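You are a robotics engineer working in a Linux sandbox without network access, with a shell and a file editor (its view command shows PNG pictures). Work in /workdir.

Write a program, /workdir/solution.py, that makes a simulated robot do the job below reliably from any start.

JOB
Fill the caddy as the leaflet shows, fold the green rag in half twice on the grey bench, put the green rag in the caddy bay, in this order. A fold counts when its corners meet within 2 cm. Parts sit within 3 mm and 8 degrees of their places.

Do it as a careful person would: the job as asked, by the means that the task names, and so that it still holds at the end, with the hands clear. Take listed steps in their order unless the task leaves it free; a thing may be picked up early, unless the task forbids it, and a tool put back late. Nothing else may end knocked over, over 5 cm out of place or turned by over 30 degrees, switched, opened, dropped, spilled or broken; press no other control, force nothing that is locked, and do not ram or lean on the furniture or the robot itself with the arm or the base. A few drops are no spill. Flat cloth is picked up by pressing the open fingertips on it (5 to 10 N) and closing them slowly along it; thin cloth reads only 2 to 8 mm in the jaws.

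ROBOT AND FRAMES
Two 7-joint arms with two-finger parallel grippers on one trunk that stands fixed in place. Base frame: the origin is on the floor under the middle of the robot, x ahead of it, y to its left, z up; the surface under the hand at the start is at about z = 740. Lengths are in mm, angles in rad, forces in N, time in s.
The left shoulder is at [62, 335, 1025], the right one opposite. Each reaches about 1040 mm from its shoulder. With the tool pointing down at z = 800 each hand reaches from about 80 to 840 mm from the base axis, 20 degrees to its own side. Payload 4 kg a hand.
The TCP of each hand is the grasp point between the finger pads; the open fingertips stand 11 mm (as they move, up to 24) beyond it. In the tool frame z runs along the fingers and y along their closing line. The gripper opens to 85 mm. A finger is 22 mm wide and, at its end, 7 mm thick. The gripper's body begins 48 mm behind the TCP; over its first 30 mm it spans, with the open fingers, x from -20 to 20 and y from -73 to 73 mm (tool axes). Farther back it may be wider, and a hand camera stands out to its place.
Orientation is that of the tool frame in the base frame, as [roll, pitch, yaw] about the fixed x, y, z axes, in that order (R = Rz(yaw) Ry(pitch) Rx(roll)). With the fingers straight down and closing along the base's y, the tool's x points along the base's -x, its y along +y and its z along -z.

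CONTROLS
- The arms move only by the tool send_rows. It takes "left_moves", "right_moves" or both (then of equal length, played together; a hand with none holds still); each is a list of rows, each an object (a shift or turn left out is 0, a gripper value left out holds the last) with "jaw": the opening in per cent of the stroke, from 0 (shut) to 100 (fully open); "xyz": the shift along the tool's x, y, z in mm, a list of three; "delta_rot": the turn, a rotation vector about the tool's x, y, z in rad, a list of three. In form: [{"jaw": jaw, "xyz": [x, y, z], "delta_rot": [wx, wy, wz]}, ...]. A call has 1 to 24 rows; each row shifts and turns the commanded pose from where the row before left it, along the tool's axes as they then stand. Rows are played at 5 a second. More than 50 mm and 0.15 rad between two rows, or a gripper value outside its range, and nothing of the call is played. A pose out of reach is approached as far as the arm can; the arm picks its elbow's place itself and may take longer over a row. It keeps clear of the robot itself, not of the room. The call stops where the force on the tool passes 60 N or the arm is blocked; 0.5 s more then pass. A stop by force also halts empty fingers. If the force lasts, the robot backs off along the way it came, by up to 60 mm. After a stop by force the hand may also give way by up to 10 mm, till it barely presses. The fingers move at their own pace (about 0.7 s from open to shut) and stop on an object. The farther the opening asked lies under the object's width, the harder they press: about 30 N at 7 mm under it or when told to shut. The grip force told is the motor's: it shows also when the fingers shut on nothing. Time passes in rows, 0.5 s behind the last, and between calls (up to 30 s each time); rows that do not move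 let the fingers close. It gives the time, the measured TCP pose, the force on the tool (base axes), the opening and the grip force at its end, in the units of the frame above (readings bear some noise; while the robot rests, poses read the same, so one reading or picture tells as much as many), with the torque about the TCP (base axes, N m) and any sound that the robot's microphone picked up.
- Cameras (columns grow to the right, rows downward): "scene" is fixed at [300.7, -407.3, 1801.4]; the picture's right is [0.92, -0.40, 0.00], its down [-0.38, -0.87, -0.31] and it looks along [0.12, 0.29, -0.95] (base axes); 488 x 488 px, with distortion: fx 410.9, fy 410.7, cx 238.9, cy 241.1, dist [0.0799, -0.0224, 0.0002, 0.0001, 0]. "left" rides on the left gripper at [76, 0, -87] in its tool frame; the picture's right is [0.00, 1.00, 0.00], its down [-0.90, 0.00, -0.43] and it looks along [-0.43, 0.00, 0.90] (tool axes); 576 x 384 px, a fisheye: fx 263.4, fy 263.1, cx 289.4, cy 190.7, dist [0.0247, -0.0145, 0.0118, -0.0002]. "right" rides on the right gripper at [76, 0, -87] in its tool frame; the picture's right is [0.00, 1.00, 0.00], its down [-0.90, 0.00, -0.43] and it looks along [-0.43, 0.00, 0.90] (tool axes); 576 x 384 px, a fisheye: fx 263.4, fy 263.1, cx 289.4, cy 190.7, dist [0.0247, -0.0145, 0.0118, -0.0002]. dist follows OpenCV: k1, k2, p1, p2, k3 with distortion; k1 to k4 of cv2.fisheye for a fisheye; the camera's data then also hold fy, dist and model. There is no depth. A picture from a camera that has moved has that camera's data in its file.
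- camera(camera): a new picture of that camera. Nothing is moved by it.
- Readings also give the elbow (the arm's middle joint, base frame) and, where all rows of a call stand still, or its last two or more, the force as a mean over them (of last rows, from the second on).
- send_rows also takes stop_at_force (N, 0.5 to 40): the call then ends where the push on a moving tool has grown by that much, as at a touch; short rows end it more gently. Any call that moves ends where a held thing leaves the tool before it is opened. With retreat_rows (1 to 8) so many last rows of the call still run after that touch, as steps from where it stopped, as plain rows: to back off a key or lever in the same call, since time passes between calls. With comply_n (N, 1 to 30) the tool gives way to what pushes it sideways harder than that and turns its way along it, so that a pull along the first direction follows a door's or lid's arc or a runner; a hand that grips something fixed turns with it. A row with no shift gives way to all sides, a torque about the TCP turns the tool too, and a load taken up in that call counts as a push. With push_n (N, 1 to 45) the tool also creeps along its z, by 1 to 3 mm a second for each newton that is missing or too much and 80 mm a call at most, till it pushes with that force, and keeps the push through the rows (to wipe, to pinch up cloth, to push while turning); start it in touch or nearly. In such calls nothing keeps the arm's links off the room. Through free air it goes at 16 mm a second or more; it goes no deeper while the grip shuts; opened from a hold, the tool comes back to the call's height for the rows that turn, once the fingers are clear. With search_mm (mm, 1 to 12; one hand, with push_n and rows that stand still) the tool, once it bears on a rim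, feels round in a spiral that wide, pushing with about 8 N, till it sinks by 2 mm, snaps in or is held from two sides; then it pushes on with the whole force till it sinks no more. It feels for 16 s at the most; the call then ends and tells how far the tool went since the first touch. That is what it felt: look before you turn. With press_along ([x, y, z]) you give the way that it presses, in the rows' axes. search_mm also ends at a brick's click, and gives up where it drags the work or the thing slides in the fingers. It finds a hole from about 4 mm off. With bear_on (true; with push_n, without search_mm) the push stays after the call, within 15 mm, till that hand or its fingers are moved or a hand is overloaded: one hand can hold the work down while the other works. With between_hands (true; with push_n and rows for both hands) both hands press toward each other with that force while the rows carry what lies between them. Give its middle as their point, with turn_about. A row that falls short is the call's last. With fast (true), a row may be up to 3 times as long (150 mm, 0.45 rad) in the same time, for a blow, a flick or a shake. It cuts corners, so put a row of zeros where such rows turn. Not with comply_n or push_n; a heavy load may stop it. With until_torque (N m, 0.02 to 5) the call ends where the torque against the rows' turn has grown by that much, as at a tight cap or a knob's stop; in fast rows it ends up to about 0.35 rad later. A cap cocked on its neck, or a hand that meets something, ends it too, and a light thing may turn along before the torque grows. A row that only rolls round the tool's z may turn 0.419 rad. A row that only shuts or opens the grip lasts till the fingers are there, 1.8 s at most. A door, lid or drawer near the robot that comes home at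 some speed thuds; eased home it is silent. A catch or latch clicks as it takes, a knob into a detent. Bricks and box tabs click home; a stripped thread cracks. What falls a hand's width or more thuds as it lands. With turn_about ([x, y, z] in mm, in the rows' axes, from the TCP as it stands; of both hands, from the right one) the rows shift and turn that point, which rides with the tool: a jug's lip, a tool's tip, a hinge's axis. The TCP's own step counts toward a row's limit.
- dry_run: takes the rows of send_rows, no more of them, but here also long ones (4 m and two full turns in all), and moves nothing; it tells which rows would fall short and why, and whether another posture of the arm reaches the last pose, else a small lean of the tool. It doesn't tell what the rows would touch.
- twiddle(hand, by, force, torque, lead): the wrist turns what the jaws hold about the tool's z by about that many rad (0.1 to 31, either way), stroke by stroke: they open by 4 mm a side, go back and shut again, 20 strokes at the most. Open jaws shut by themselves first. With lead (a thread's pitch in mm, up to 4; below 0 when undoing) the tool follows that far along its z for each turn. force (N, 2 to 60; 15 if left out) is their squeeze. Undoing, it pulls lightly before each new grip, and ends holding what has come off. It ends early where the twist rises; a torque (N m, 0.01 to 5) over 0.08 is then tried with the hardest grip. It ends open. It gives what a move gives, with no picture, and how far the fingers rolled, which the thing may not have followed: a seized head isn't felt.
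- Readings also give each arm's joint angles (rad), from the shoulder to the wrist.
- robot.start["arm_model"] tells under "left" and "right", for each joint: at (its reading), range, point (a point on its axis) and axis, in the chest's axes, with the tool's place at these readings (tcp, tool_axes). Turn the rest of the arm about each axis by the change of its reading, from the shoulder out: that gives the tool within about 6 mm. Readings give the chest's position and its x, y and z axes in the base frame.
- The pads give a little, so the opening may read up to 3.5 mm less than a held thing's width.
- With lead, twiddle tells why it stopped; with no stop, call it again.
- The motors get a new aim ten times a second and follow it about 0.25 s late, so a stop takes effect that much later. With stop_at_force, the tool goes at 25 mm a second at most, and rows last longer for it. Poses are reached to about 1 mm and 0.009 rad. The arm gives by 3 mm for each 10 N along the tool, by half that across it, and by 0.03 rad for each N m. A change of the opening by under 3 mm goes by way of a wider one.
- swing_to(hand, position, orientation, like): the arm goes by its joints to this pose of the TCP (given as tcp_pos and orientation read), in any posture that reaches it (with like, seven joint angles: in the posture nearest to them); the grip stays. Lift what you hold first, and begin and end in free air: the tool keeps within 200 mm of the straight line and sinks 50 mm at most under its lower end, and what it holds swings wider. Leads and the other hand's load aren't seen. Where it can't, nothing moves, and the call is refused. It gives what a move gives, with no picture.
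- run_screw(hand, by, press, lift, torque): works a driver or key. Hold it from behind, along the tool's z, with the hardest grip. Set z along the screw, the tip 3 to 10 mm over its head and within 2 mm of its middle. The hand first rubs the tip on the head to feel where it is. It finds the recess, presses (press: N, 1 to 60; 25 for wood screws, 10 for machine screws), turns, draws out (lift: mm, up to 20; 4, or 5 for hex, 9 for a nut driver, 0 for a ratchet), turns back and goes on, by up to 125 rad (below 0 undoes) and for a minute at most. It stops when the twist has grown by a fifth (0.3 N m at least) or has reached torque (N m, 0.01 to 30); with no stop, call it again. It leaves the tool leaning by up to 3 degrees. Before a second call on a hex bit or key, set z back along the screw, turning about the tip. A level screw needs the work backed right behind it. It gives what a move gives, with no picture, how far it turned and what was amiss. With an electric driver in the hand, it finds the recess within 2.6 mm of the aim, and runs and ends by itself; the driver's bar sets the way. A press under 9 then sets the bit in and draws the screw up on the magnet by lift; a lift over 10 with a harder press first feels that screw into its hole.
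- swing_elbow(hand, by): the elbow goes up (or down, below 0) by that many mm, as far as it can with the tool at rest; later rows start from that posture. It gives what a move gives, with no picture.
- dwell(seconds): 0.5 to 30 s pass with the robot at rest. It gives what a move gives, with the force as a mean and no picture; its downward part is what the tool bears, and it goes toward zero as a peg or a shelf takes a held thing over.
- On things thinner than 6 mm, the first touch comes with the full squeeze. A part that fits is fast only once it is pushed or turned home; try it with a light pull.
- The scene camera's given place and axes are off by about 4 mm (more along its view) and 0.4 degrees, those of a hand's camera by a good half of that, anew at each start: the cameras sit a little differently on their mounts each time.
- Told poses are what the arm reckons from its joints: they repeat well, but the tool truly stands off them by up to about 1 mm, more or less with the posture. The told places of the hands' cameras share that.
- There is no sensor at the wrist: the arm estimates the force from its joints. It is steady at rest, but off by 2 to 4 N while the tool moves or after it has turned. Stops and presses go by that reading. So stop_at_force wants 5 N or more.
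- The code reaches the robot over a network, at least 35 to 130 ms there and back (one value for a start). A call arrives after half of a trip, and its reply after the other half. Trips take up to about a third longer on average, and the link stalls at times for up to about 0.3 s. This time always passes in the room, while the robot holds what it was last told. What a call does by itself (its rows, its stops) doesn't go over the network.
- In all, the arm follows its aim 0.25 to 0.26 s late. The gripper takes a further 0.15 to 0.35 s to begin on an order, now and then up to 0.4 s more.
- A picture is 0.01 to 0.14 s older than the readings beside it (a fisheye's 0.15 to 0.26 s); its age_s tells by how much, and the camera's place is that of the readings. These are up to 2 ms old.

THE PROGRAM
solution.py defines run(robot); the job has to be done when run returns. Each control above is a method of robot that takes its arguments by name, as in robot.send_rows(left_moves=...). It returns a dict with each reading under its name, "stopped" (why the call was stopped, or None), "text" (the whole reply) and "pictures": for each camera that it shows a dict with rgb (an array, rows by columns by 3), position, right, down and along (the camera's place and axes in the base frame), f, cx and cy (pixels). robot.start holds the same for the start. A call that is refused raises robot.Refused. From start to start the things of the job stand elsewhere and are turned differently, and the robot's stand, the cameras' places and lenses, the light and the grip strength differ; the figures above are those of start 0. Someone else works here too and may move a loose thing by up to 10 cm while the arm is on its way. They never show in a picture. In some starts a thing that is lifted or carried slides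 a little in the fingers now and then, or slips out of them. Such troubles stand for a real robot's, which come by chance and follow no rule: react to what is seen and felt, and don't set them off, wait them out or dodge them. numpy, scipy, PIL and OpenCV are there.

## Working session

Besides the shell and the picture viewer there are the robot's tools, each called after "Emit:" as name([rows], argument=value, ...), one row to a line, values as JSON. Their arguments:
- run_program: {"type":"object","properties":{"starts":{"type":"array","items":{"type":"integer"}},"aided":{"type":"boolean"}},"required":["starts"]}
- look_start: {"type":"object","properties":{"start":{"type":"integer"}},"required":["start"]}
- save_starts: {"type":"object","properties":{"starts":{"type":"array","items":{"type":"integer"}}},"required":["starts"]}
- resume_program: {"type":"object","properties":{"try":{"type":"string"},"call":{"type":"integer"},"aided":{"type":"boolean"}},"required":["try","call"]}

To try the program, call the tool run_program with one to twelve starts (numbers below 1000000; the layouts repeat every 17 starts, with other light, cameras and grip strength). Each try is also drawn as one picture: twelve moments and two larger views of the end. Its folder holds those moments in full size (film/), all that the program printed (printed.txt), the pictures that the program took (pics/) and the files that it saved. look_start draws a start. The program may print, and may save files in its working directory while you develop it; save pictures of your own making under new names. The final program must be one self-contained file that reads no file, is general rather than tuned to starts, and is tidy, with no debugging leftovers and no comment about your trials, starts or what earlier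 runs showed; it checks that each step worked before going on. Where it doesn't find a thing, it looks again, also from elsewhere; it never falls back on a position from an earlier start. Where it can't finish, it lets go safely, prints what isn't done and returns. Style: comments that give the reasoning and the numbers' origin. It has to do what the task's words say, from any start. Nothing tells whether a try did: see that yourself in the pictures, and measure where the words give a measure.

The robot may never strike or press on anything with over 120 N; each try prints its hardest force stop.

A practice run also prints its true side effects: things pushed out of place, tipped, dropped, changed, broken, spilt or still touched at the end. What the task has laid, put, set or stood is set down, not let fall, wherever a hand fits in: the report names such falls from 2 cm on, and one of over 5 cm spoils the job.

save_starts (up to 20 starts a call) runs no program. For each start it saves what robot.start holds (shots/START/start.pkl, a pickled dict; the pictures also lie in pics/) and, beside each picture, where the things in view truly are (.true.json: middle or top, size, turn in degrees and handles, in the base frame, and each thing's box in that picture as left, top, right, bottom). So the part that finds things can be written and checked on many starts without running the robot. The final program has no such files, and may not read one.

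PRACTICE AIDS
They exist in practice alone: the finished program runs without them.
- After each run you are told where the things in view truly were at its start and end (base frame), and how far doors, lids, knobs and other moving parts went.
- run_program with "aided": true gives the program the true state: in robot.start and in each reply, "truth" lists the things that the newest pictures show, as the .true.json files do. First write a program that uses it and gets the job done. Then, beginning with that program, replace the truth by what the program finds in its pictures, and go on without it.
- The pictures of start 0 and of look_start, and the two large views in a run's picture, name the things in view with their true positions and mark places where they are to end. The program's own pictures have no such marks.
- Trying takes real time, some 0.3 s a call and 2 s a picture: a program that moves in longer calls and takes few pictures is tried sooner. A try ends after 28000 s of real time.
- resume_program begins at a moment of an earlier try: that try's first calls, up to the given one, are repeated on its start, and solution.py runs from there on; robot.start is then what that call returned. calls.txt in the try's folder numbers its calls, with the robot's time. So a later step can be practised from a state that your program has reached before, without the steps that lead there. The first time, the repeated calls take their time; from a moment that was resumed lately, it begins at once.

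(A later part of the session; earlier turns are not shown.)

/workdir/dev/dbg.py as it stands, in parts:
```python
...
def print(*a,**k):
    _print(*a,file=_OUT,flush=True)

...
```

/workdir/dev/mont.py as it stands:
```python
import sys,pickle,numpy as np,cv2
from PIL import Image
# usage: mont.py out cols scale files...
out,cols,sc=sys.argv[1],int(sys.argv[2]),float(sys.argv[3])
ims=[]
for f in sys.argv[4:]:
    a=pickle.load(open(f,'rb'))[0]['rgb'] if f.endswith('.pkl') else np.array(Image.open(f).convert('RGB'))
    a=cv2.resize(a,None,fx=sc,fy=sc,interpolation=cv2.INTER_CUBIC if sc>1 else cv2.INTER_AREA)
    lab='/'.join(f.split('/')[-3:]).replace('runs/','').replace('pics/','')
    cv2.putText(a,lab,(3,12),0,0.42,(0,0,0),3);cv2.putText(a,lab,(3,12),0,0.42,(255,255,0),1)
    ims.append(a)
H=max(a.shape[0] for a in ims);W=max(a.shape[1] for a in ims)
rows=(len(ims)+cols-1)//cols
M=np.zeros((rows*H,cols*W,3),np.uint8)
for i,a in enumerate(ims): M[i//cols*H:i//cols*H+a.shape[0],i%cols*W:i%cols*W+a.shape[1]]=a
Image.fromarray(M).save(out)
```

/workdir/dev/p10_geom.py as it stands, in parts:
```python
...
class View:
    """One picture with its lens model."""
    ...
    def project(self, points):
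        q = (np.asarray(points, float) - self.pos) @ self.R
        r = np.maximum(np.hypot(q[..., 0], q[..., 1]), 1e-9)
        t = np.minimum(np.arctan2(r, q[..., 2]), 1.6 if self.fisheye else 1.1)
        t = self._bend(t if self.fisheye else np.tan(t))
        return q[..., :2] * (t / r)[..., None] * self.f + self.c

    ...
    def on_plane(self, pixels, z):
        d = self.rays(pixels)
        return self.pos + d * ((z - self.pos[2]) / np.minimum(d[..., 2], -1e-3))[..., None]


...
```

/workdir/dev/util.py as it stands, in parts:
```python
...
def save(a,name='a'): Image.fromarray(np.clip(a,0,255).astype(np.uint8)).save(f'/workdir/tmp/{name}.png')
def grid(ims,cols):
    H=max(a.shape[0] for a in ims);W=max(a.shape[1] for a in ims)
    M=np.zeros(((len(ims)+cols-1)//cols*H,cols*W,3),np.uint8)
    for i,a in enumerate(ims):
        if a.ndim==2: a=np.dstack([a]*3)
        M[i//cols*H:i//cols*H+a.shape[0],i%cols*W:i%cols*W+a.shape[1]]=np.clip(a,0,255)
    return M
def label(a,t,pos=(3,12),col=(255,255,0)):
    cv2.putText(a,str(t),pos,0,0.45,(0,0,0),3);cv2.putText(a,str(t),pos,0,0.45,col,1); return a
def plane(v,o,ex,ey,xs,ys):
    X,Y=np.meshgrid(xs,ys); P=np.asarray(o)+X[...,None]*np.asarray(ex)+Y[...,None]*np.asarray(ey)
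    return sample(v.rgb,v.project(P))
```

Emit:
run_program(starts=[0,3,4,13], aided=true)

```text
start 0: the program ran to its end; ended at 110 s after 44 calls; force stops 0; side effects: paint rag is still touched; picture: runs/011_start0/film.png
truly, at the start (base frame, mm): paint caddy middle [492.0, -81.0, 757.0], turned -95.0 degrees; orange dropper bottle middle [410.0, -421.0, 787.0], turned -20.0 degrees; brown dropper bottle middle [363.0, -315.0, 779.0], turned 171.0 degrees; grey dropper bottle middle [343.0, -450.0, 779.0], turned -26.0 degrees; yellow pigment jar middle [598.0, -497.0, 761.0], turned -53.0 degrees; white rinsing cup middle [408.0, -501.0, 772.0], turned 14.0 degrees; red stippling brush middle [460.0, -385.0, 818.0], turned -90.0 degrees; green rag middle [520.0, 229.0, 759.0], its own corners [[514.0, 293.0, 763.0], [443.0, 257.0, 745.0], [611.0, 113.0, 741.0], [623.0, 260.0, 741.0]], 35% lying open; grey bench top [725.0, -20.0, 740.0], turned -90.0 degrees; caddy bay top [487.0, -143.0, 746.0], turned -95.0 degrees; bottle board middle [465.0, -385.0, 753.0], turned -90.0 degrees; paint caddy leaflet middle [811.0, -142.0, 873.0], turned -83.0 degrees
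truly, at the end (base frame, mm): paint caddy middle [492.0, -81.0, 757.0], turned -95.0 degrees; orange dropper bottle middle [410.0, -421.0, 787.0], turned -20.0 degrees; brown dropper bottle middle [363.0, -315.0, 779.0], turned 171.0 degrees; grey dropper bottle middle [343.0, -450.0, 779.0], turned -26.0 degrees; yellow pigment jar middle [598.0, -497.0, 761.0], turned -53.0 degrees; white rinsing cup middle [408.0, -501.0, 772.0], turned 14.0 degrees; red stippling brush middle [460.0, -385.0, 818.0], turned -90.0 degrees; green rag middle [588.0, 357.0, 769.0], its own corners [[592.0, 485.0, 741.0], [506.0, 338.0, 840.0], [655.0, 258.0, 748.0], [668.0, 294.0, 742.0]], 31% lying open; grey bench top [725.0, -20.0, 740.0], turned -90.0 degrees; caddy bay top [487.0, -143.0, 746.0], turned -95.0 degrees

start 3: the program ran to its end; ended at 109 s after 41 calls; force stops 0; side effects: paint rag is still touched; picture: runs/011_start3/film.png
truly, at the start (base frame, mm): paint caddy middle [438.0, -218.0, 757.0], turned 102.0 degrees; orange dropper bottle middle [605.0, -649.0, 779.0], turned -97.0 degrees; brown dropper bottle middle [558.0, -640.0, 779.0], turned 130.0 degrees; grey dropper bottle middle [295.0, -559.0, 779.0], turned -57.0 degrees; yellow pigment jar middle [430.0, -565.0, 769.0], turned -8.0 degrees; white rinsing cup middle [289.0, -496.0, 768.0], turned 7.0 degrees; red stippling brush middle [438.0, -521.0, 818.0], turned -87.0 degrees; green rag middle [492.0, 45.0, 761.0], its own corners [[470.0, 107.0, 741.0], [407.0, 51.0, 743.0], [452.0, 25.0, 779.0], [575.0, 111.0, 741.0]], 24% lying open; grey bench top [675.0, -170.0, 740.0], turned -90.0 degrees; caddy bay top [425.0, -158.0, 746.0], turned 102.0 degrees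; bottle board middle [443.0, -521.0, 753.0], turned -87.0 degrees; paint caddy leaflet middle [762.0, -254.0, 873.0], turned -90.0 degrees
truly, at the end (base frame, mm): paint caddy middle [438.0, -218.0, 757.0], turned 102.0 degrees; orange dropper bottle middle [605.0, -649.0, 779.0], turned -97.0 degrees; brown dropper bottle middle [558.0, -640.0, 779.0], turned 130.0 degrees; grey dropper bottle middle [295.0, -559.0, 779.0], turned -57.0 degrees; yellow pigment jar middle [430.0, -565.0, 769.0], turned -8.0 degrees; white rinsing cup middle [289.0, -496.0, 768.0], turned 7.0 degrees; red stippling brush middle [438.0, -521.0, 818.0], turned -87.0 degrees; green rag middle [553.0, 212.0, 778.0], its own corners [[524.0, 218.0, 741.0], [711.0, 210.0, 759.0], [578.0, 280.0, 741.0], [476.0, 228.0, 823.0]], 35% lying open; grey bench top [675.0, -170.0, 740.0], turned -90.0 degrees; caddy bay top [425.0, -158.0, 746.0], turned 102.0 degrees; orange t-shirt middle [872.0, 328.0, 784.0], its own corners (two of the hem, then the upper outer ends) [[778.0, 320.0, 743.0], [882.0, 347.0, 742.0], [791.0, 199.0, 752.0], [803.0, 388.0, 741.0]], the middle of its top edge [982.0, 296.0, 745.0], 12% lying open

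start 4: the program ran to its end; ended at 121 s after 41 calls; force stops 0; side effects: paint rag is still touched; picture: runs/011_start4/film.png
truly, at the start (base frame, mm): paint caddy middle [414.0, -33.0, 757.0], turned 79.0 degrees; orange dropper bottle middle [464.0, -411.0, 779.0], turned 81.0 degrees; brown dropper bottle middle [418.0, -601.0, 779.0], turned -125.0 degrees; grey dropper bottle middle [543.0, -604.0, 779.0], turned 169.0 degrees; yellow pigment jar middle [254.0, -303.0, 758.0], turned 90.0 degrees; white rinsing cup middle [488.0, -343.0, 768.0], turned -117.0 degrees; red stippling brush middle [358.0, -353.0, 818.0], turned -87.0 degrees; green rag middle [429.0, 209.0, 768.0], its own corners [[410.0, 240.0, 741.0], [353.0, 148.0, 742.0], [389.0, 221.0, 813.0], [519.0, 241.0, 742.0]], 20% lying open; grey bench top [625.0, -20.0, 740.0], turned -90.0 degrees; caddy bay top [426.0, 28.0, 746.0], turned 79.0 degrees; bottle board middle [363.0, -353.0, 753.0], turned -87.0 degrees; paint caddy leaflet middle [701.0, -119.0, 873.0], turned -96.0 degrees
truly, at the end (base frame, mm): paint caddy middle [547.0, 218.0, 757.0], turned 48.0 degrees; orange dropper bottle middle [464.0, -411.0, 779.0], turned 81.0 degrees; brown dropper bottle middle [418.0, -601.0, 779.0], turned -125.0 degrees; grey dropper bottle middle [543.0, -604.0, 779.0], turned 169.0 degrees; yellow pigment jar middle [254.0, -303.0, 758.0], turned 90.0 degrees; white rinsing cup middle [488.0, -343.0, 768.0], turned -117.0 degrees; red stippling brush middle [358.0, -353.0, 818.0], turned -87.0 degrees; green rag middle [503.0, 378.0, 824.0], its own corners [[572.0, 309.0, 747.0], [598.0, 395.0, 741.0], [476.0, 351.0, 849.0], [451.0, 326.0, 863.0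]], 21% lying open; grey bench top [625.0, -20.0, 740.0], turned -90.0 degrees; caddy bay top [588.0, 264.0, 746.0], turned 48.0 degrees; paint caddy leaflet middle [701.0, -119.0, 873.0], turned -96.0 degrees; orange t-shirt middle [822.0, 478.0, 784.0], its own corners (two of the hem, then the upper outer ends) [[728.0, 470.0, 743.0], [832.0, 497.0, 742.0], [741.0, 349.0, 752.0], [753.0, 538.0, 741.0]], the middle of its top edge [932.0, 446.0, 745.0], 12% lying open; bottle board middle [363.0, -353.0, 753.0], turned -87.0 degrees

start 13: the program ran to its end; ended at 109 s after 43 calls; force stops 0; side effects: paint rag is still touched; picture: runs/011_start13/film.png
truly, at the start (base frame, mm): paint caddy middle [386.0, -133.0, 757.0], turned 111.0 degrees; orange dropper bottle middle [480.0, -621.0, 779.0], turned -28.0 degrees; brown dropper bottle middle [489.0, -397.0, 779.0], turned -45.0 degrees; grey dropper bottle middle [247.0, -416.0, 779.0], turned -87.0 degrees; yellow pigment jar middle [370.0, -505.0, 769.0], turned -92.0 degrees; white rinsing cup middle [522.0, -494.0, 768.0], turned 79.0 degrees; red stippling brush middle [350.0, -447.0, 818.0], turned -94.0 degrees; green rag middle [415.0, 176.0, 764.0], its own corners [[432.0, 210.0, 741.0], [338.0, 187.0, 741.0], [344.0, 195.0, 778.0], [511.0, 211.0, 741.0]], 19% lying open; grey bench top [625.0, -70.0, 740.0], turned -90.0 degrees; caddy bay top [364.0, -74.0, 746.0], turned 111.0 degrees; bottle board middle [355.0, -448.0, 753.0], turned -94.0 degrees; paint caddy leaflet middle [710.0, -179.0, 873.0], turned -76.0 degrees
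truly, at the end (base frame, mm): paint caddy middle [386.0, -133.0, 757.0], turned 111.0 degrees; orange dropper bottle middle [480.0, -621.0, 779.0], turned -28.0 degrees; brown dropper bottle middle [489.0, -397.0, 779.0], turned -45.0 degrees; grey dropper bottle middle [247.0, -416.0, 779.0], turned -87.0 degrees; yellow pigment jar middle [370.0, -505.0, 769.0], turned -92.0 degrees; white rinsing cup middle [522.0, -494.0, 768.0], turned 79.0 degrees; red stippling brush middle [350.0, -447.0, 818.0], turned -94.0 degrees; green rag middle [489.0, 282.0, 855.0], its own corners [[481.0, 288.0, 883.0], [502.0, 340.0, 745.0], [460.0, 317.0, 900.0], [497.0, 297.0, 765.0]], 12% lying open; grey bench top [625.0, -70.0, 740.0], turned -90.0 degrees; caddy bay top [364.0, -74.0, 746.0], turned 111.0 degrees; paint caddy leaflet middle [710.0, -179.0, 873.0], turned -76.0 degrees; orange t-shirt middle [822.0, 428.0, 784.0], its own corners (two of the hem, then the upper outer ends) [[728.0, 419.0, 743.0], [832.0, 447.0, 742.0], [741.0, 299.0, 752.0], [753.0, 487.0, 741.0]], the middle of its top edge [932.0, 395.0, 745.0], 12% lying open
```

```bash
cd /workdir; D=$(ls -d runs/* | tail -4); for d in $D; do echo $d; grep -E "pinched|STOP|reach" $d/out.txt | cut -c1-110;  done; python3 - <<'E'
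import sys; sys.path.insert(0,'/workdir/dev')
from util import *
ims=[]
for d in sorted(glob.glob('/workdir/runs/011*')):
    for k in range(5):
        pic,tr=pickle.load(open(f'{d}/v{k}.pkl','rb')); v=View(pic)
        g=[t for t in tr if t['name']=='green rag'][0]; c=np.array(g['own_corners']); m=c.mean(0)
        xs=np.arange(200,-200,-1.2)+m[1]; ys=np.arange(240,-240,-1.2)+m[0]
        im=plane(v,[0,0,745],[0,1,0],[1,0,0],xs,ys).copy()
        for p in c:
            q=v.on_plane(v.project(p),745); pt=(int((xs[0]-q[1])/1.2),int((ys[0]-q[0])/1.2)); cv2.circle(im,pt,4,(255,0,0),1); label(im,int(p[2]-740),(pt[0]+5,pt[1]))
        ims.append(label(im,f"{d[-7:]} {g['lies_open']}"))
save(grid(ims,5))
E
```

```text
runs/011_start0
[4 t=21.1 r=36] pinched left L [550.8 239.7 768.5] 5.5 R [ 399.4 -300.  1079.7] 85.1 ([[513, 314, 775], [442, 
   [call 8] ['left hand out of reach, approached as far as the arm can: row 17 (row 17: joint 4 at its end (1 
[13 t=46.9 r=91] pinched left L [645.  347.4 766.3] 2.5 R [ 399.4 -300.2 1079.9] 85.1 ([[620, 384, 741], [644,
   [call 14] ['left hand out of reach, approached as far as the arm can: row 19 (row 19: joint 6, 7 at its end
   [call 15] ['left hand out of reach, approached as far as the arm can: row 1 (row 1: joint 6, 7 at its end (
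   [call 16] ['left hand out of reach, approached as far as the arm can: row 1 (row 1: joint 6, 7 at its end (
   [call 18] ['left hand out of reach, approached as far as the arm can: row 1 (row 1: joint 6, 7 at its end (
   [call 20] ['right hand out of reach, approached as far as the arm can: row 9 (row 9: the arm would meet the
   [call 23] ['left hand out of reach, approached as far as the arm can: row 7 (row 7: joint 6, 7 at its end (
   [call 24] ['left hand out of reach, approached as far as the arm can: row 1 (row 1: joint 6, 7 at its end (
   [call 26] ['left hand out of reach, approached as far as the arm can: row 2 (row 2: joint 6, 7 at its end (
   [call 34] ['left hand out of reach, approached as far as the arm can: row 17 (row 17: joint 4 at its end (1
   [call 41] ['left hand out of reach, approached as far as the arm can: row 17 (row 17: joint 4 at its end (1
runs/011_start13
[4 t=19.8 r=32] pinched left L [445.3 186.6 773.4] 7.1 R [ 399.8 -300.5 1078.9] 85.1 ([[440, 212, 741], [329, 
   [call 8] ['left hand out of reach, approached as far as the arm can: row 13 (row 13: joint 4 at its end (1 
[13 t=47.5 r=91] pinched left L [513.1 310.1 774.8] 3.7 R [ 399.4 -300.1 1079. ] 85.1 ([[494, 302, 743], [534,
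   [call 14] ['left hand out of reach, approached as far as the arm can: row 19 (row 19: joint 6, 7 at its end
   [call 15] ['left hand out of reach, approached as far as the arm can: row 1 (row 1: joint 6, 7 at its end (
   [call 16] ['left hand out of reach, approached as far as the arm can: row 1 (row 1: joint 6, 7 at its end (
   [call 18] ['left hand out of reach, approached as far as the arm can: row 1 (row 1: joint 6, 7 at its end (
   [call 20] ['right hand out of reach, approached as far as the arm can: row 11 (row 11: the arm would meet t
   [call 26] ['left hand out of reach, approached as far as the arm can: row 14 (row 14: joint 4 at its end (1
   [call 33] ['left hand out of reach, approached as far as the arm can: row 14 (row 14: joint 4 at its end (1
   [call 40] ['left hand out of reach, approached as far as the arm can: row 14 (row 14: joint 4 at its end (1
runs/011_start3
[4 t=20.7 r=29] pinched left L [522.1  54.2 768.9] 8.0 R [ 400.9 -299.4 1080.2] 85.2 ([[484, 107, 741], [403, 
   [call 8] ['left hand out of reach, approached as far as the arm can: row 17 (row 17: joint 4 at its end (1 
[13 t=47.7 r=93] pinched left L [512.6 205.2 770.8] 2.8 R [ 401.  -299.4 1080.2] 85.2 ([[535, 240, 750], [543,
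   [call 17] ['left hand out of reach, approached as far as the arm can: row 17 (row 17: joint 4 at its end (1
   [call 24] ['left hand out of reach, approached as far as the arm can: row 17 (row 17: joint 4 at its end (1
   [call 31] ['left hand out of reach, approached as far as the arm can: row 17 (row 17: joint 4, 7 at its end
   [call 38] ['left hand out of reach, approached as far as the arm can: row 16 (row 16: joint 4 at its end (1
runs/011_start4
[4 t=20.6 r=41] pinched left L [458.7 219.8 771. ] 7.7 R [ 400.3 -299.8 1079.1] 85.1 ([[403, 236, 741], [341, 
   [call 5] STOP stopped in row 5 (left hand): the held thing left the tool; the commanded pose is now the mea
   [call 8] ['left hand out of reach, approached as far as the arm can: row 13 (row 13: joint 4 at its end (1 
[13 t=53.0 r=95] pinched left L [505.8 240.9 767.3] 5.8 R [ 400.2 -299.7 1079.3] 85.1 ([[408, 243, 741], [341,
   [call 17] ['left hand out of reach, approached as far as the arm can: row 14 (row 14: joint 4 at its end (1
   [call 24] ['left hand out of reach, approached as far as the arm can: row 14 (row 14: joint 4 at its end (1
   [call 31] ['left hand out of reach, approached as far as the arm can: row 14 (row 14: joint 4 at its end (1
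   [call 32] ['right hand out of reach, approached as far as the arm can: row 7 (row 7: the arm would meet the
   [call 38] ['left hand out of reach, approached as far as the arm can: row 14 (row 14: joint 4 at its end (1
   [call 39] ['right hand out of reach, approached as far as the arm can: row 7 (row 7: the arm would meet the
```

View /workdir/tmp/a.png

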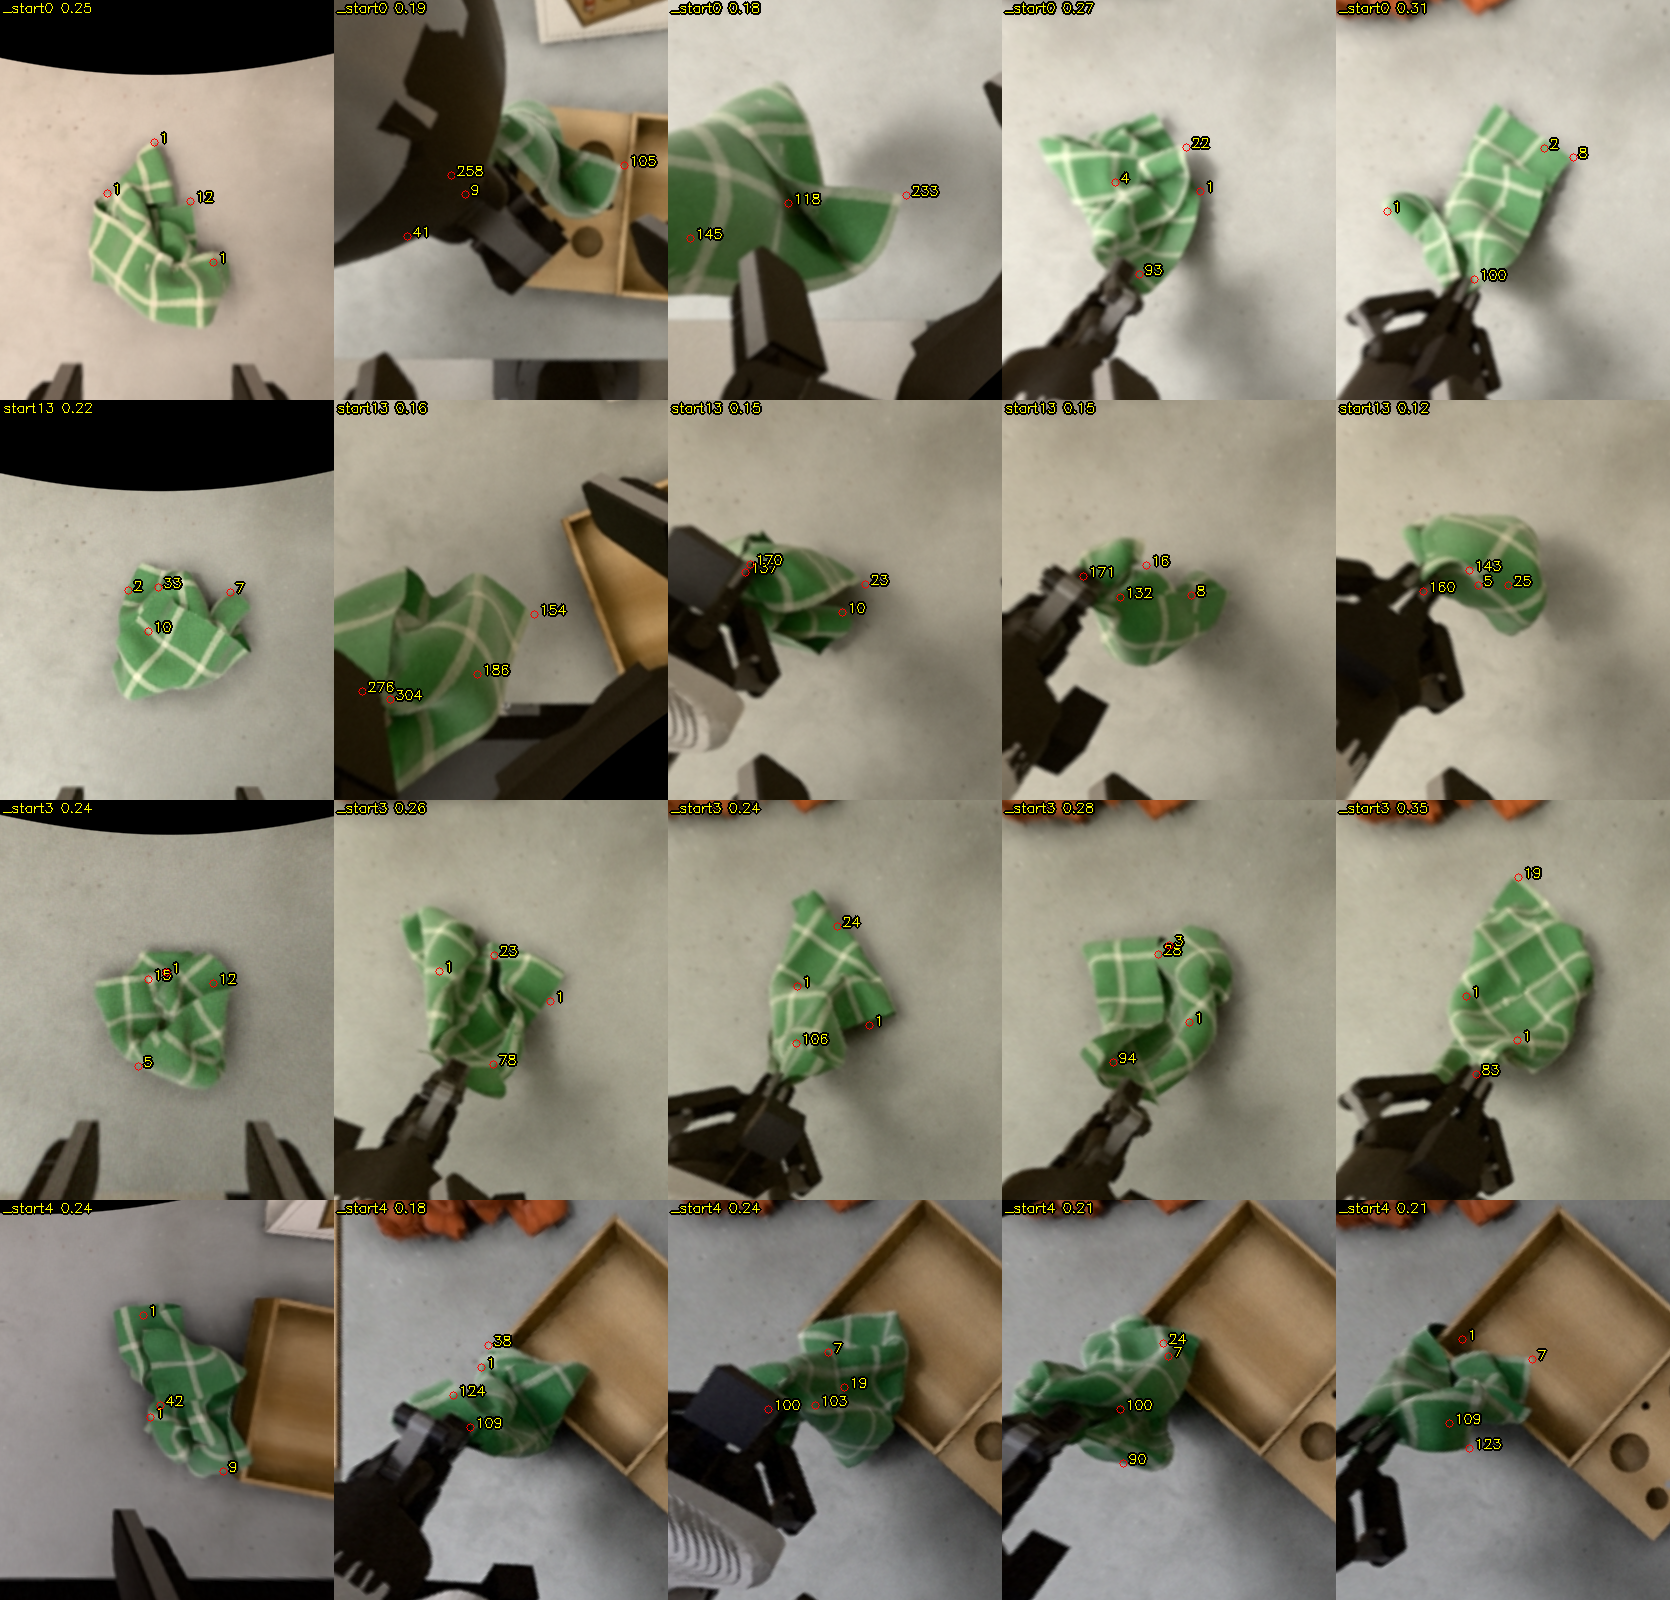

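```bash
cd /workdir; cat > dev/lg.py <<'E'
import sys,json
d=sys.argv[1]; a=int(sys.argv[2]); b=int(sys.argv[3]); names=sys.argv[4:]
for l in open(f'/workdir/runs/{d}/log.jsonl'):
    r=json.loads(l)
    if a<=r['n']<=b:
        th={t['name']:t for t in r.get('truth') or []}
        s=f"{r['n']} {r['control'][:6]} t={r.get('clock')} "
        for h in ('left','right'):
            if h+'_tcp_pos' in r: s+=f"{h[0]}{[round(x) for x in r[h+'_tcp_pos']]} w{r[h+'_gripper_width']} F{[round(x) for x in r[h+'_force']]} "
        for n in names:
            for k,t in th.items():
                if n in k and 'leaflet' not in k and 'bay' not in k: s+=f"| {n} {[round(x) for x in t['centre']]} {t.get('yaw','')} {t.get('tilt','')} "
        print(s,(r.get('stopped') or '')[:70])
E
python3 dev/lg.py 011_start4 3 16 caddy rag; python3 dev/mont.py tmp/a.png 4 0.8 runs/011_start4/film/0[1-8]*
```

```text
3 send_r t=11.2 l[459, 220, 769] w50.9 F[-2, 2, 10] r[400, -300, 1079] w85.1 F[2, -2, -4] | caddy [414, -33, 757] 79.0 0 | rag [430, 207, 753]    
4 send_r t=20.6 l[459, 220, 771] w7.7 F[-2, 3, 6] r[400, -300, 1079] w85.1 F[1, -1, -3] | caddy [414, -33, 757] 79.0 0 | rag [434, 209, 754]    
5 send_r t=22.1 l[459, 219, 892] w0.0 F[-2, 4, 3] r[400, -300, 1080] w85.1 F[1, -1, -3] | caddy [414, -33, 757] 79.0 0 | rag [437, 208, 758]    stopped in row 5 (left hand): the held thing left the tool; the comman
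6 send_r t=25.6 l[636, 373, 1191] w0.0 F[-5, 4, 0] r[400, -300, 1079] w85.1 F[3, 0, -4] | caddy [414, -33, 757] 79.0 0 | rag [437, 208, 758]    
7 dwell t=27.7 l[636, 373, 1190] w0.0 F[-5, 4, 1] r[400, -300, 1079] w85.1 F[2, -1, -4] | caddy [414, -33, 757] 79.0 0 | rag [437, 208, 758]    
8 send_r t=32.7 l[453, 375, 928] w0.0 F[-2, 3, 1] r[400, -300, 1079] w85.1 F[2, -2, -3] | caddy [414, -33, 757] 79.0 0 | rag [437, 208, 758]    
9 send_r t=34.2 l[453, 375, 928] w49.9 F[-2, 4, 1] r[400, -300, 1079] w85.1 F[2, -2, -3] | caddy [414, -33, 757] 79.0 0 | rag [437, 208, 758]    
10 send_r t=39.6 l[460, 374, 1049] w49.9 F[-4, 8, 1] r[400, -300, 1079] w85.1 F[1, -1, -2] | caddy [414, -33, 757] 79.0 0 | rag [437, 208, 758]    
11 camera t=None | caddy [414, -33, 757] 79.0 0 | rag [437, 208, 758]    
12 send_r t=43.2 l[505, 241, 766] w48.0 F[-2, 4, 4] r[400, -300, 1079] w85.1 F[2, -1, -2] | caddy [414, -33, 757] 79.0 0 | rag [439, 209, 756]    
13 send_r t=53.0 l[506, 241, 767] w5.8 F[-2, 4, 6] r[400, -300, 1079] w85.1 F[2, 0, -2] | caddy [414, -33, 757] 79.0 0 | rag [445, 213, 756]    
14 send_r t=55.5 l[408, 375, 1148] w3.8 F[-1, 3, -3] r[400, -300, 1079] w85.1 F[1, -1, -2] | caddy [448, 200, 801] 77.0 16 | rag [423, 367, 1016]    
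15 send_r t=57.5 l[635, 374, 1193] w3.5 F[-3, 0, -3] r[400, -300, 1079] w85.1 F[1, -1, -3] | caddy [574, 194, 822] 35.0 24 | rag [666, 369, 1065]    
16 dwell t=59.6 l[634, 374, 1193] w3.5 F[-2, 2, -2] r[400, -300, 1079] w85.1 F[1, -1, -3] | caddy [574, 194, 822] 35.0 24 | rag [661, 370, 1065]    
```

View /workdir/tmp/a.png

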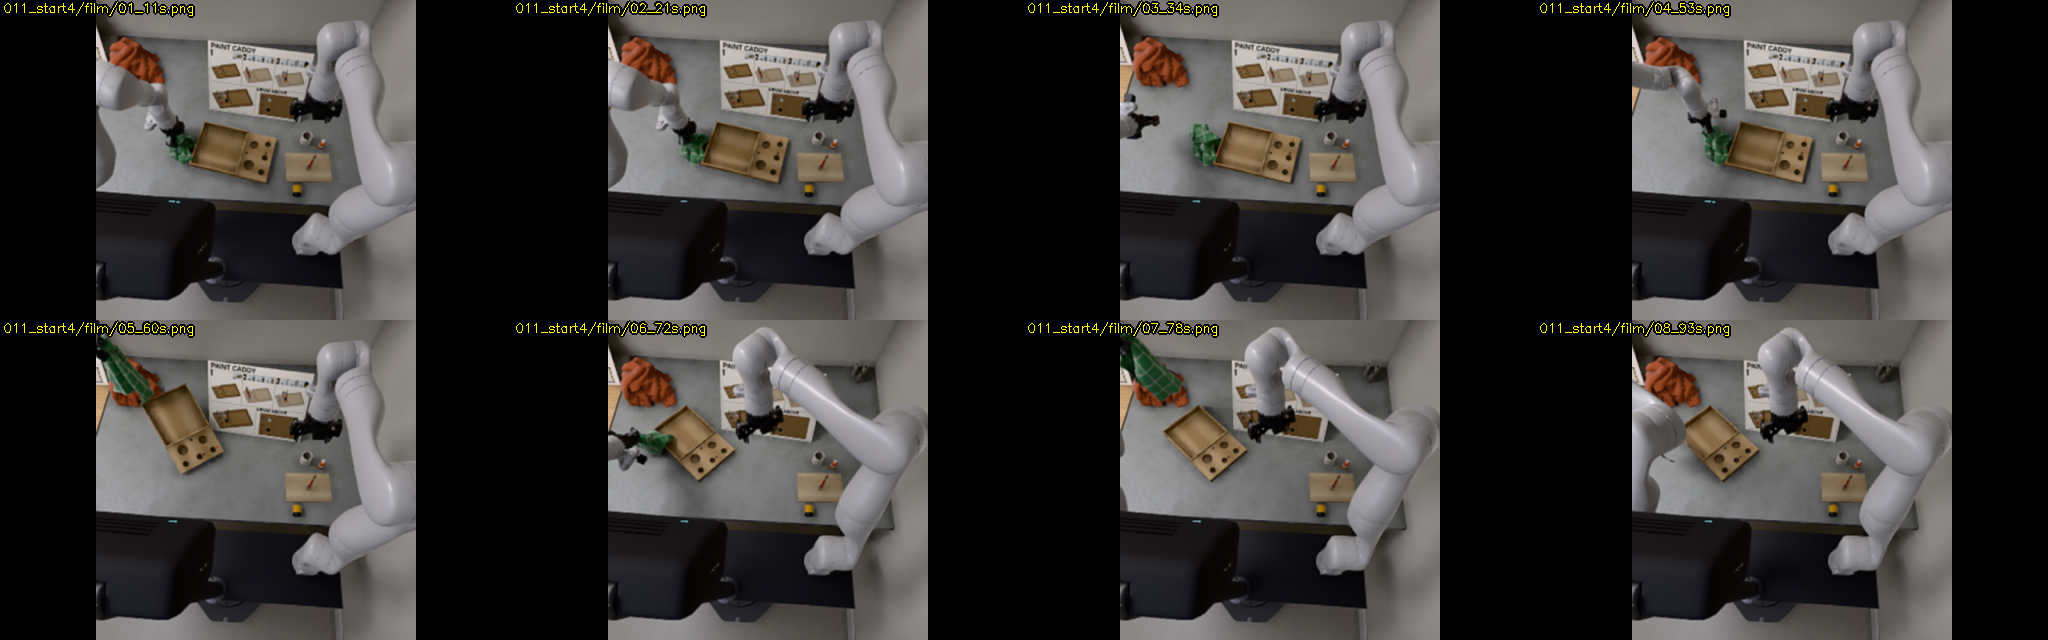

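```bash
cd /workdir && ls && ls dev runs && cat dev/p10_geom.py
```

```text
dev
pics
runs
shots
solution.py
start0
tmp
dev:
arm.py
base0.py
dbg.py
e1.py
e2.py
e3.py
e4.py
e5.py
e6.py
ex.py
lg.py
mk.sh
mont.py
p10_geom.py
p20_motion.py
util.py

runs:
002_start4
003_start0
004_start0
005_start0
005_start12
005_start16
005_start4
005_start9
006_start0
007_start0
008_start0
009_start0
010_start0
010_start1
010_start7
011_start0
011_start13
011_start3
011_start4
import itertools

import cv2
import numpy as np
from scipy import ndimage
from scipy.optimize import least_squares
from scipy.spatial.transform import Rotation

UP = np.array([0.0, 0.0, 1.0])


# ---------------------------------------------------------------- geometry

def unit(v):
    v = np.asarray(v, float)
    return v / max(np.linalg.norm(v), 1e-12)


def norm(v):
    return float(np.linalg.norm(v))


def wrap(angle):
    return (angle + np.pi) % (2 * np.pi) - np.pi


def heading(angle):
    return np.array([np.cos(angle), np.sin(angle), 0.0])


def angle_of(v):
    return float(np.arctan2(v[1], v[0]))


def at_height(p, z):
    return np.array([p[0], p[1], z], float)


def turn(rotvec):
    return cv2.Rodrigues(np.asarray(rotvec, float))[0]


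def rotvec_of(R):
    return Rotation.from_matrix(R).as_rotvec()


def tool_down(side, lean=0.0, roll=0.0):
    """Tool axes with the fingers down and the camera towards heading `side`.

    `lean` tips the wrist towards the camera's side, `roll` towards tool y.
    """
    x = heading(side)
    R = np.column_stack([x, np.cross(-UP, x), -UP])
    return R @ turn([0, -lean, 0]) @ turn([roll, 0, 0])


class View:
    """One picture with its lens model."""

    def __init__(self, pic):
        self.rgb = np.ascontiguousarray(pic["rgb"])
        self.h, self.w = self.rgb.shape[:2]
        self.pos = np.array(pic["position"], float)
        u, _, vt = np.linalg.svd(np.column_stack([pic["right"], pic["down"], pic["along"]]))
        self.R = u @ vt
        self.f = np.array([pic["f"], pic.get("fy", pic["f"])], float)
        self.c = np.array([pic["cx"], pic["cy"]], float)
        self.fisheye = pic.get("model") == "fisheye"
        self.k = np.array(pic.get("dist", np.zeros(5)), float)

    def _bend(self, t):
        k, s = self.k, t * t
        if self.fisheye:
            return t * (1 + s * (k[0] + s * (k[1] + s * (k[2] + s * k[3]))))
        return t * (1 + s * (k[0] + s * (k[1] + s * k[4])))

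    def project(self, points):
        q = (np.asarray(points, float) - self.pos) @ self.R
        r = np.maximum(np.hypot(q[..., 0], q[..., 1]), 1e-9)
        t = np.minimum(np.arctan2(r, q[..., 2]), 1.6 if self.fisheye else 1.1)
        t = self._bend(t if self.fisheye else np.tan(t))
        return q[..., :2] * (t / r)[..., None] * self.f + self.c

    def rays(self, pixels):
        m = (np.asarray(pixels, float) - self.c) / self.f
        r = np.maximum(np.hypot(m[..., 0], m[..., 1]), 1e-9)
        t = r.copy()
        for _ in range(6):
            t = t * r / self._bend(t)
        t = t if self.fisheye else np.arctan(t)
        d = np.concatenate([m * (np.sin(t) / r)[..., None], np.cos(t)[..., None]], -1)
        return d @ self.R.T

    def on_plane(self, pixels, z):
        d = self.rays(pixels)
        return self.pos + d * ((z - self.pos[2]) / np.minimum(d[..., 2], -1e-3))[..., None]


def sample(image, pixels):
    """Bilinear values of an image at an array of (column, row) places."""
    pixels = np.asarray(pixels, np.float32)
    flat = pixels.reshape(-1, 2)
    width = 1024  # cv2.remap takes no map side of 32767 or more
    padded = np.zeros((-(-len(flat) // width) * width, 2), np.float32)
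    padded[:len(flat)] = flat
    out = cv2.remap(image, padded.reshape(-1, width, 2), None, cv2.INTER_LINEAR)
    out = out.reshape((-1,) + image.shape[2:])[:len(flat)]
    return out.reshape(pixels.shape[:-1] + image.shape[2:])


class Arm:
    """Kinematics of one arm from the model that the robot tells."""

    def __init__(self, model, chest, chest_axes):
        C = np.array(chest_axes, float).T
        self.q0 = np.array(model["at"], float)
        self.range = np.array(model["range"], float)
        self.points = np.array(model["point"], float) @ C.T + chest
        self.axes = np.array([unit(a) for a in model["axis"]]) @ C.T
        self.tcp = C @ np.array(model["tcp"], float) + chest
        u, _, vt = np.linalg.svd(C @ np.array(model["tool_axes"], float).T)
        self.tool = u @ vt

    def forward(self, q):
        """TCP, tool axes, and each joint's point and axis."""
        R, t = np.eye(3), np.zeros(3)
        points, axes = np.empty((7, 3)), np.empty((7, 3))
        for i in range(7):
            points[i], axes[i] = R @ self.points[i] + t, R @ self.axes[i]
            step = turn(axes[i] * (q[i] - self.q0[i]))
            R, t = step @ R, step @ (t - points[i]) + points[i]
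        return R @ self.tcp + t, R @ self.tool, points, axes

    def solve(self, p, R, q, upright=0.0, steps=40):
        """Joint angles near q for a pose, or None.

        With `upright` the spare freedom is used to raise the elbow.
        """
        q = np.array(q, float)
        low, high = self.range[:, 0] + 0.04, self.range[:, 1] - 0.04
        for i in range(steps):
            at, axes_at, points, axes = self.forward(q)
            error = np.concatenate([(p - at) / 300, cv2.Rodrigues(R @ axes_at.T)[0].ravel()])
            free = upright if i < steps - 8 else 0.0
            if norm(error) < 1e-3 and not free:
                return q
            J = np.vstack([np.cross(axes, at - points).T / 300, axes.T])
            inverse = J.T @ np.linalg.inv(J @ J.T + 1e-3 * np.eye(6))
            dq = inverse @ error
            if free:
                rise = np.zeros(7)
                rise[:3] = np.cross(axes[:3], points[3] - points[:3])[:, 2] / 300
                dq += free * (np.eye(7) - inverse @ J) @ rise
            q = np.clip(q + dq * min(1.0, 0.4 / max(np.abs(dq).max(), 1e-9)), low, high)
        return None
```

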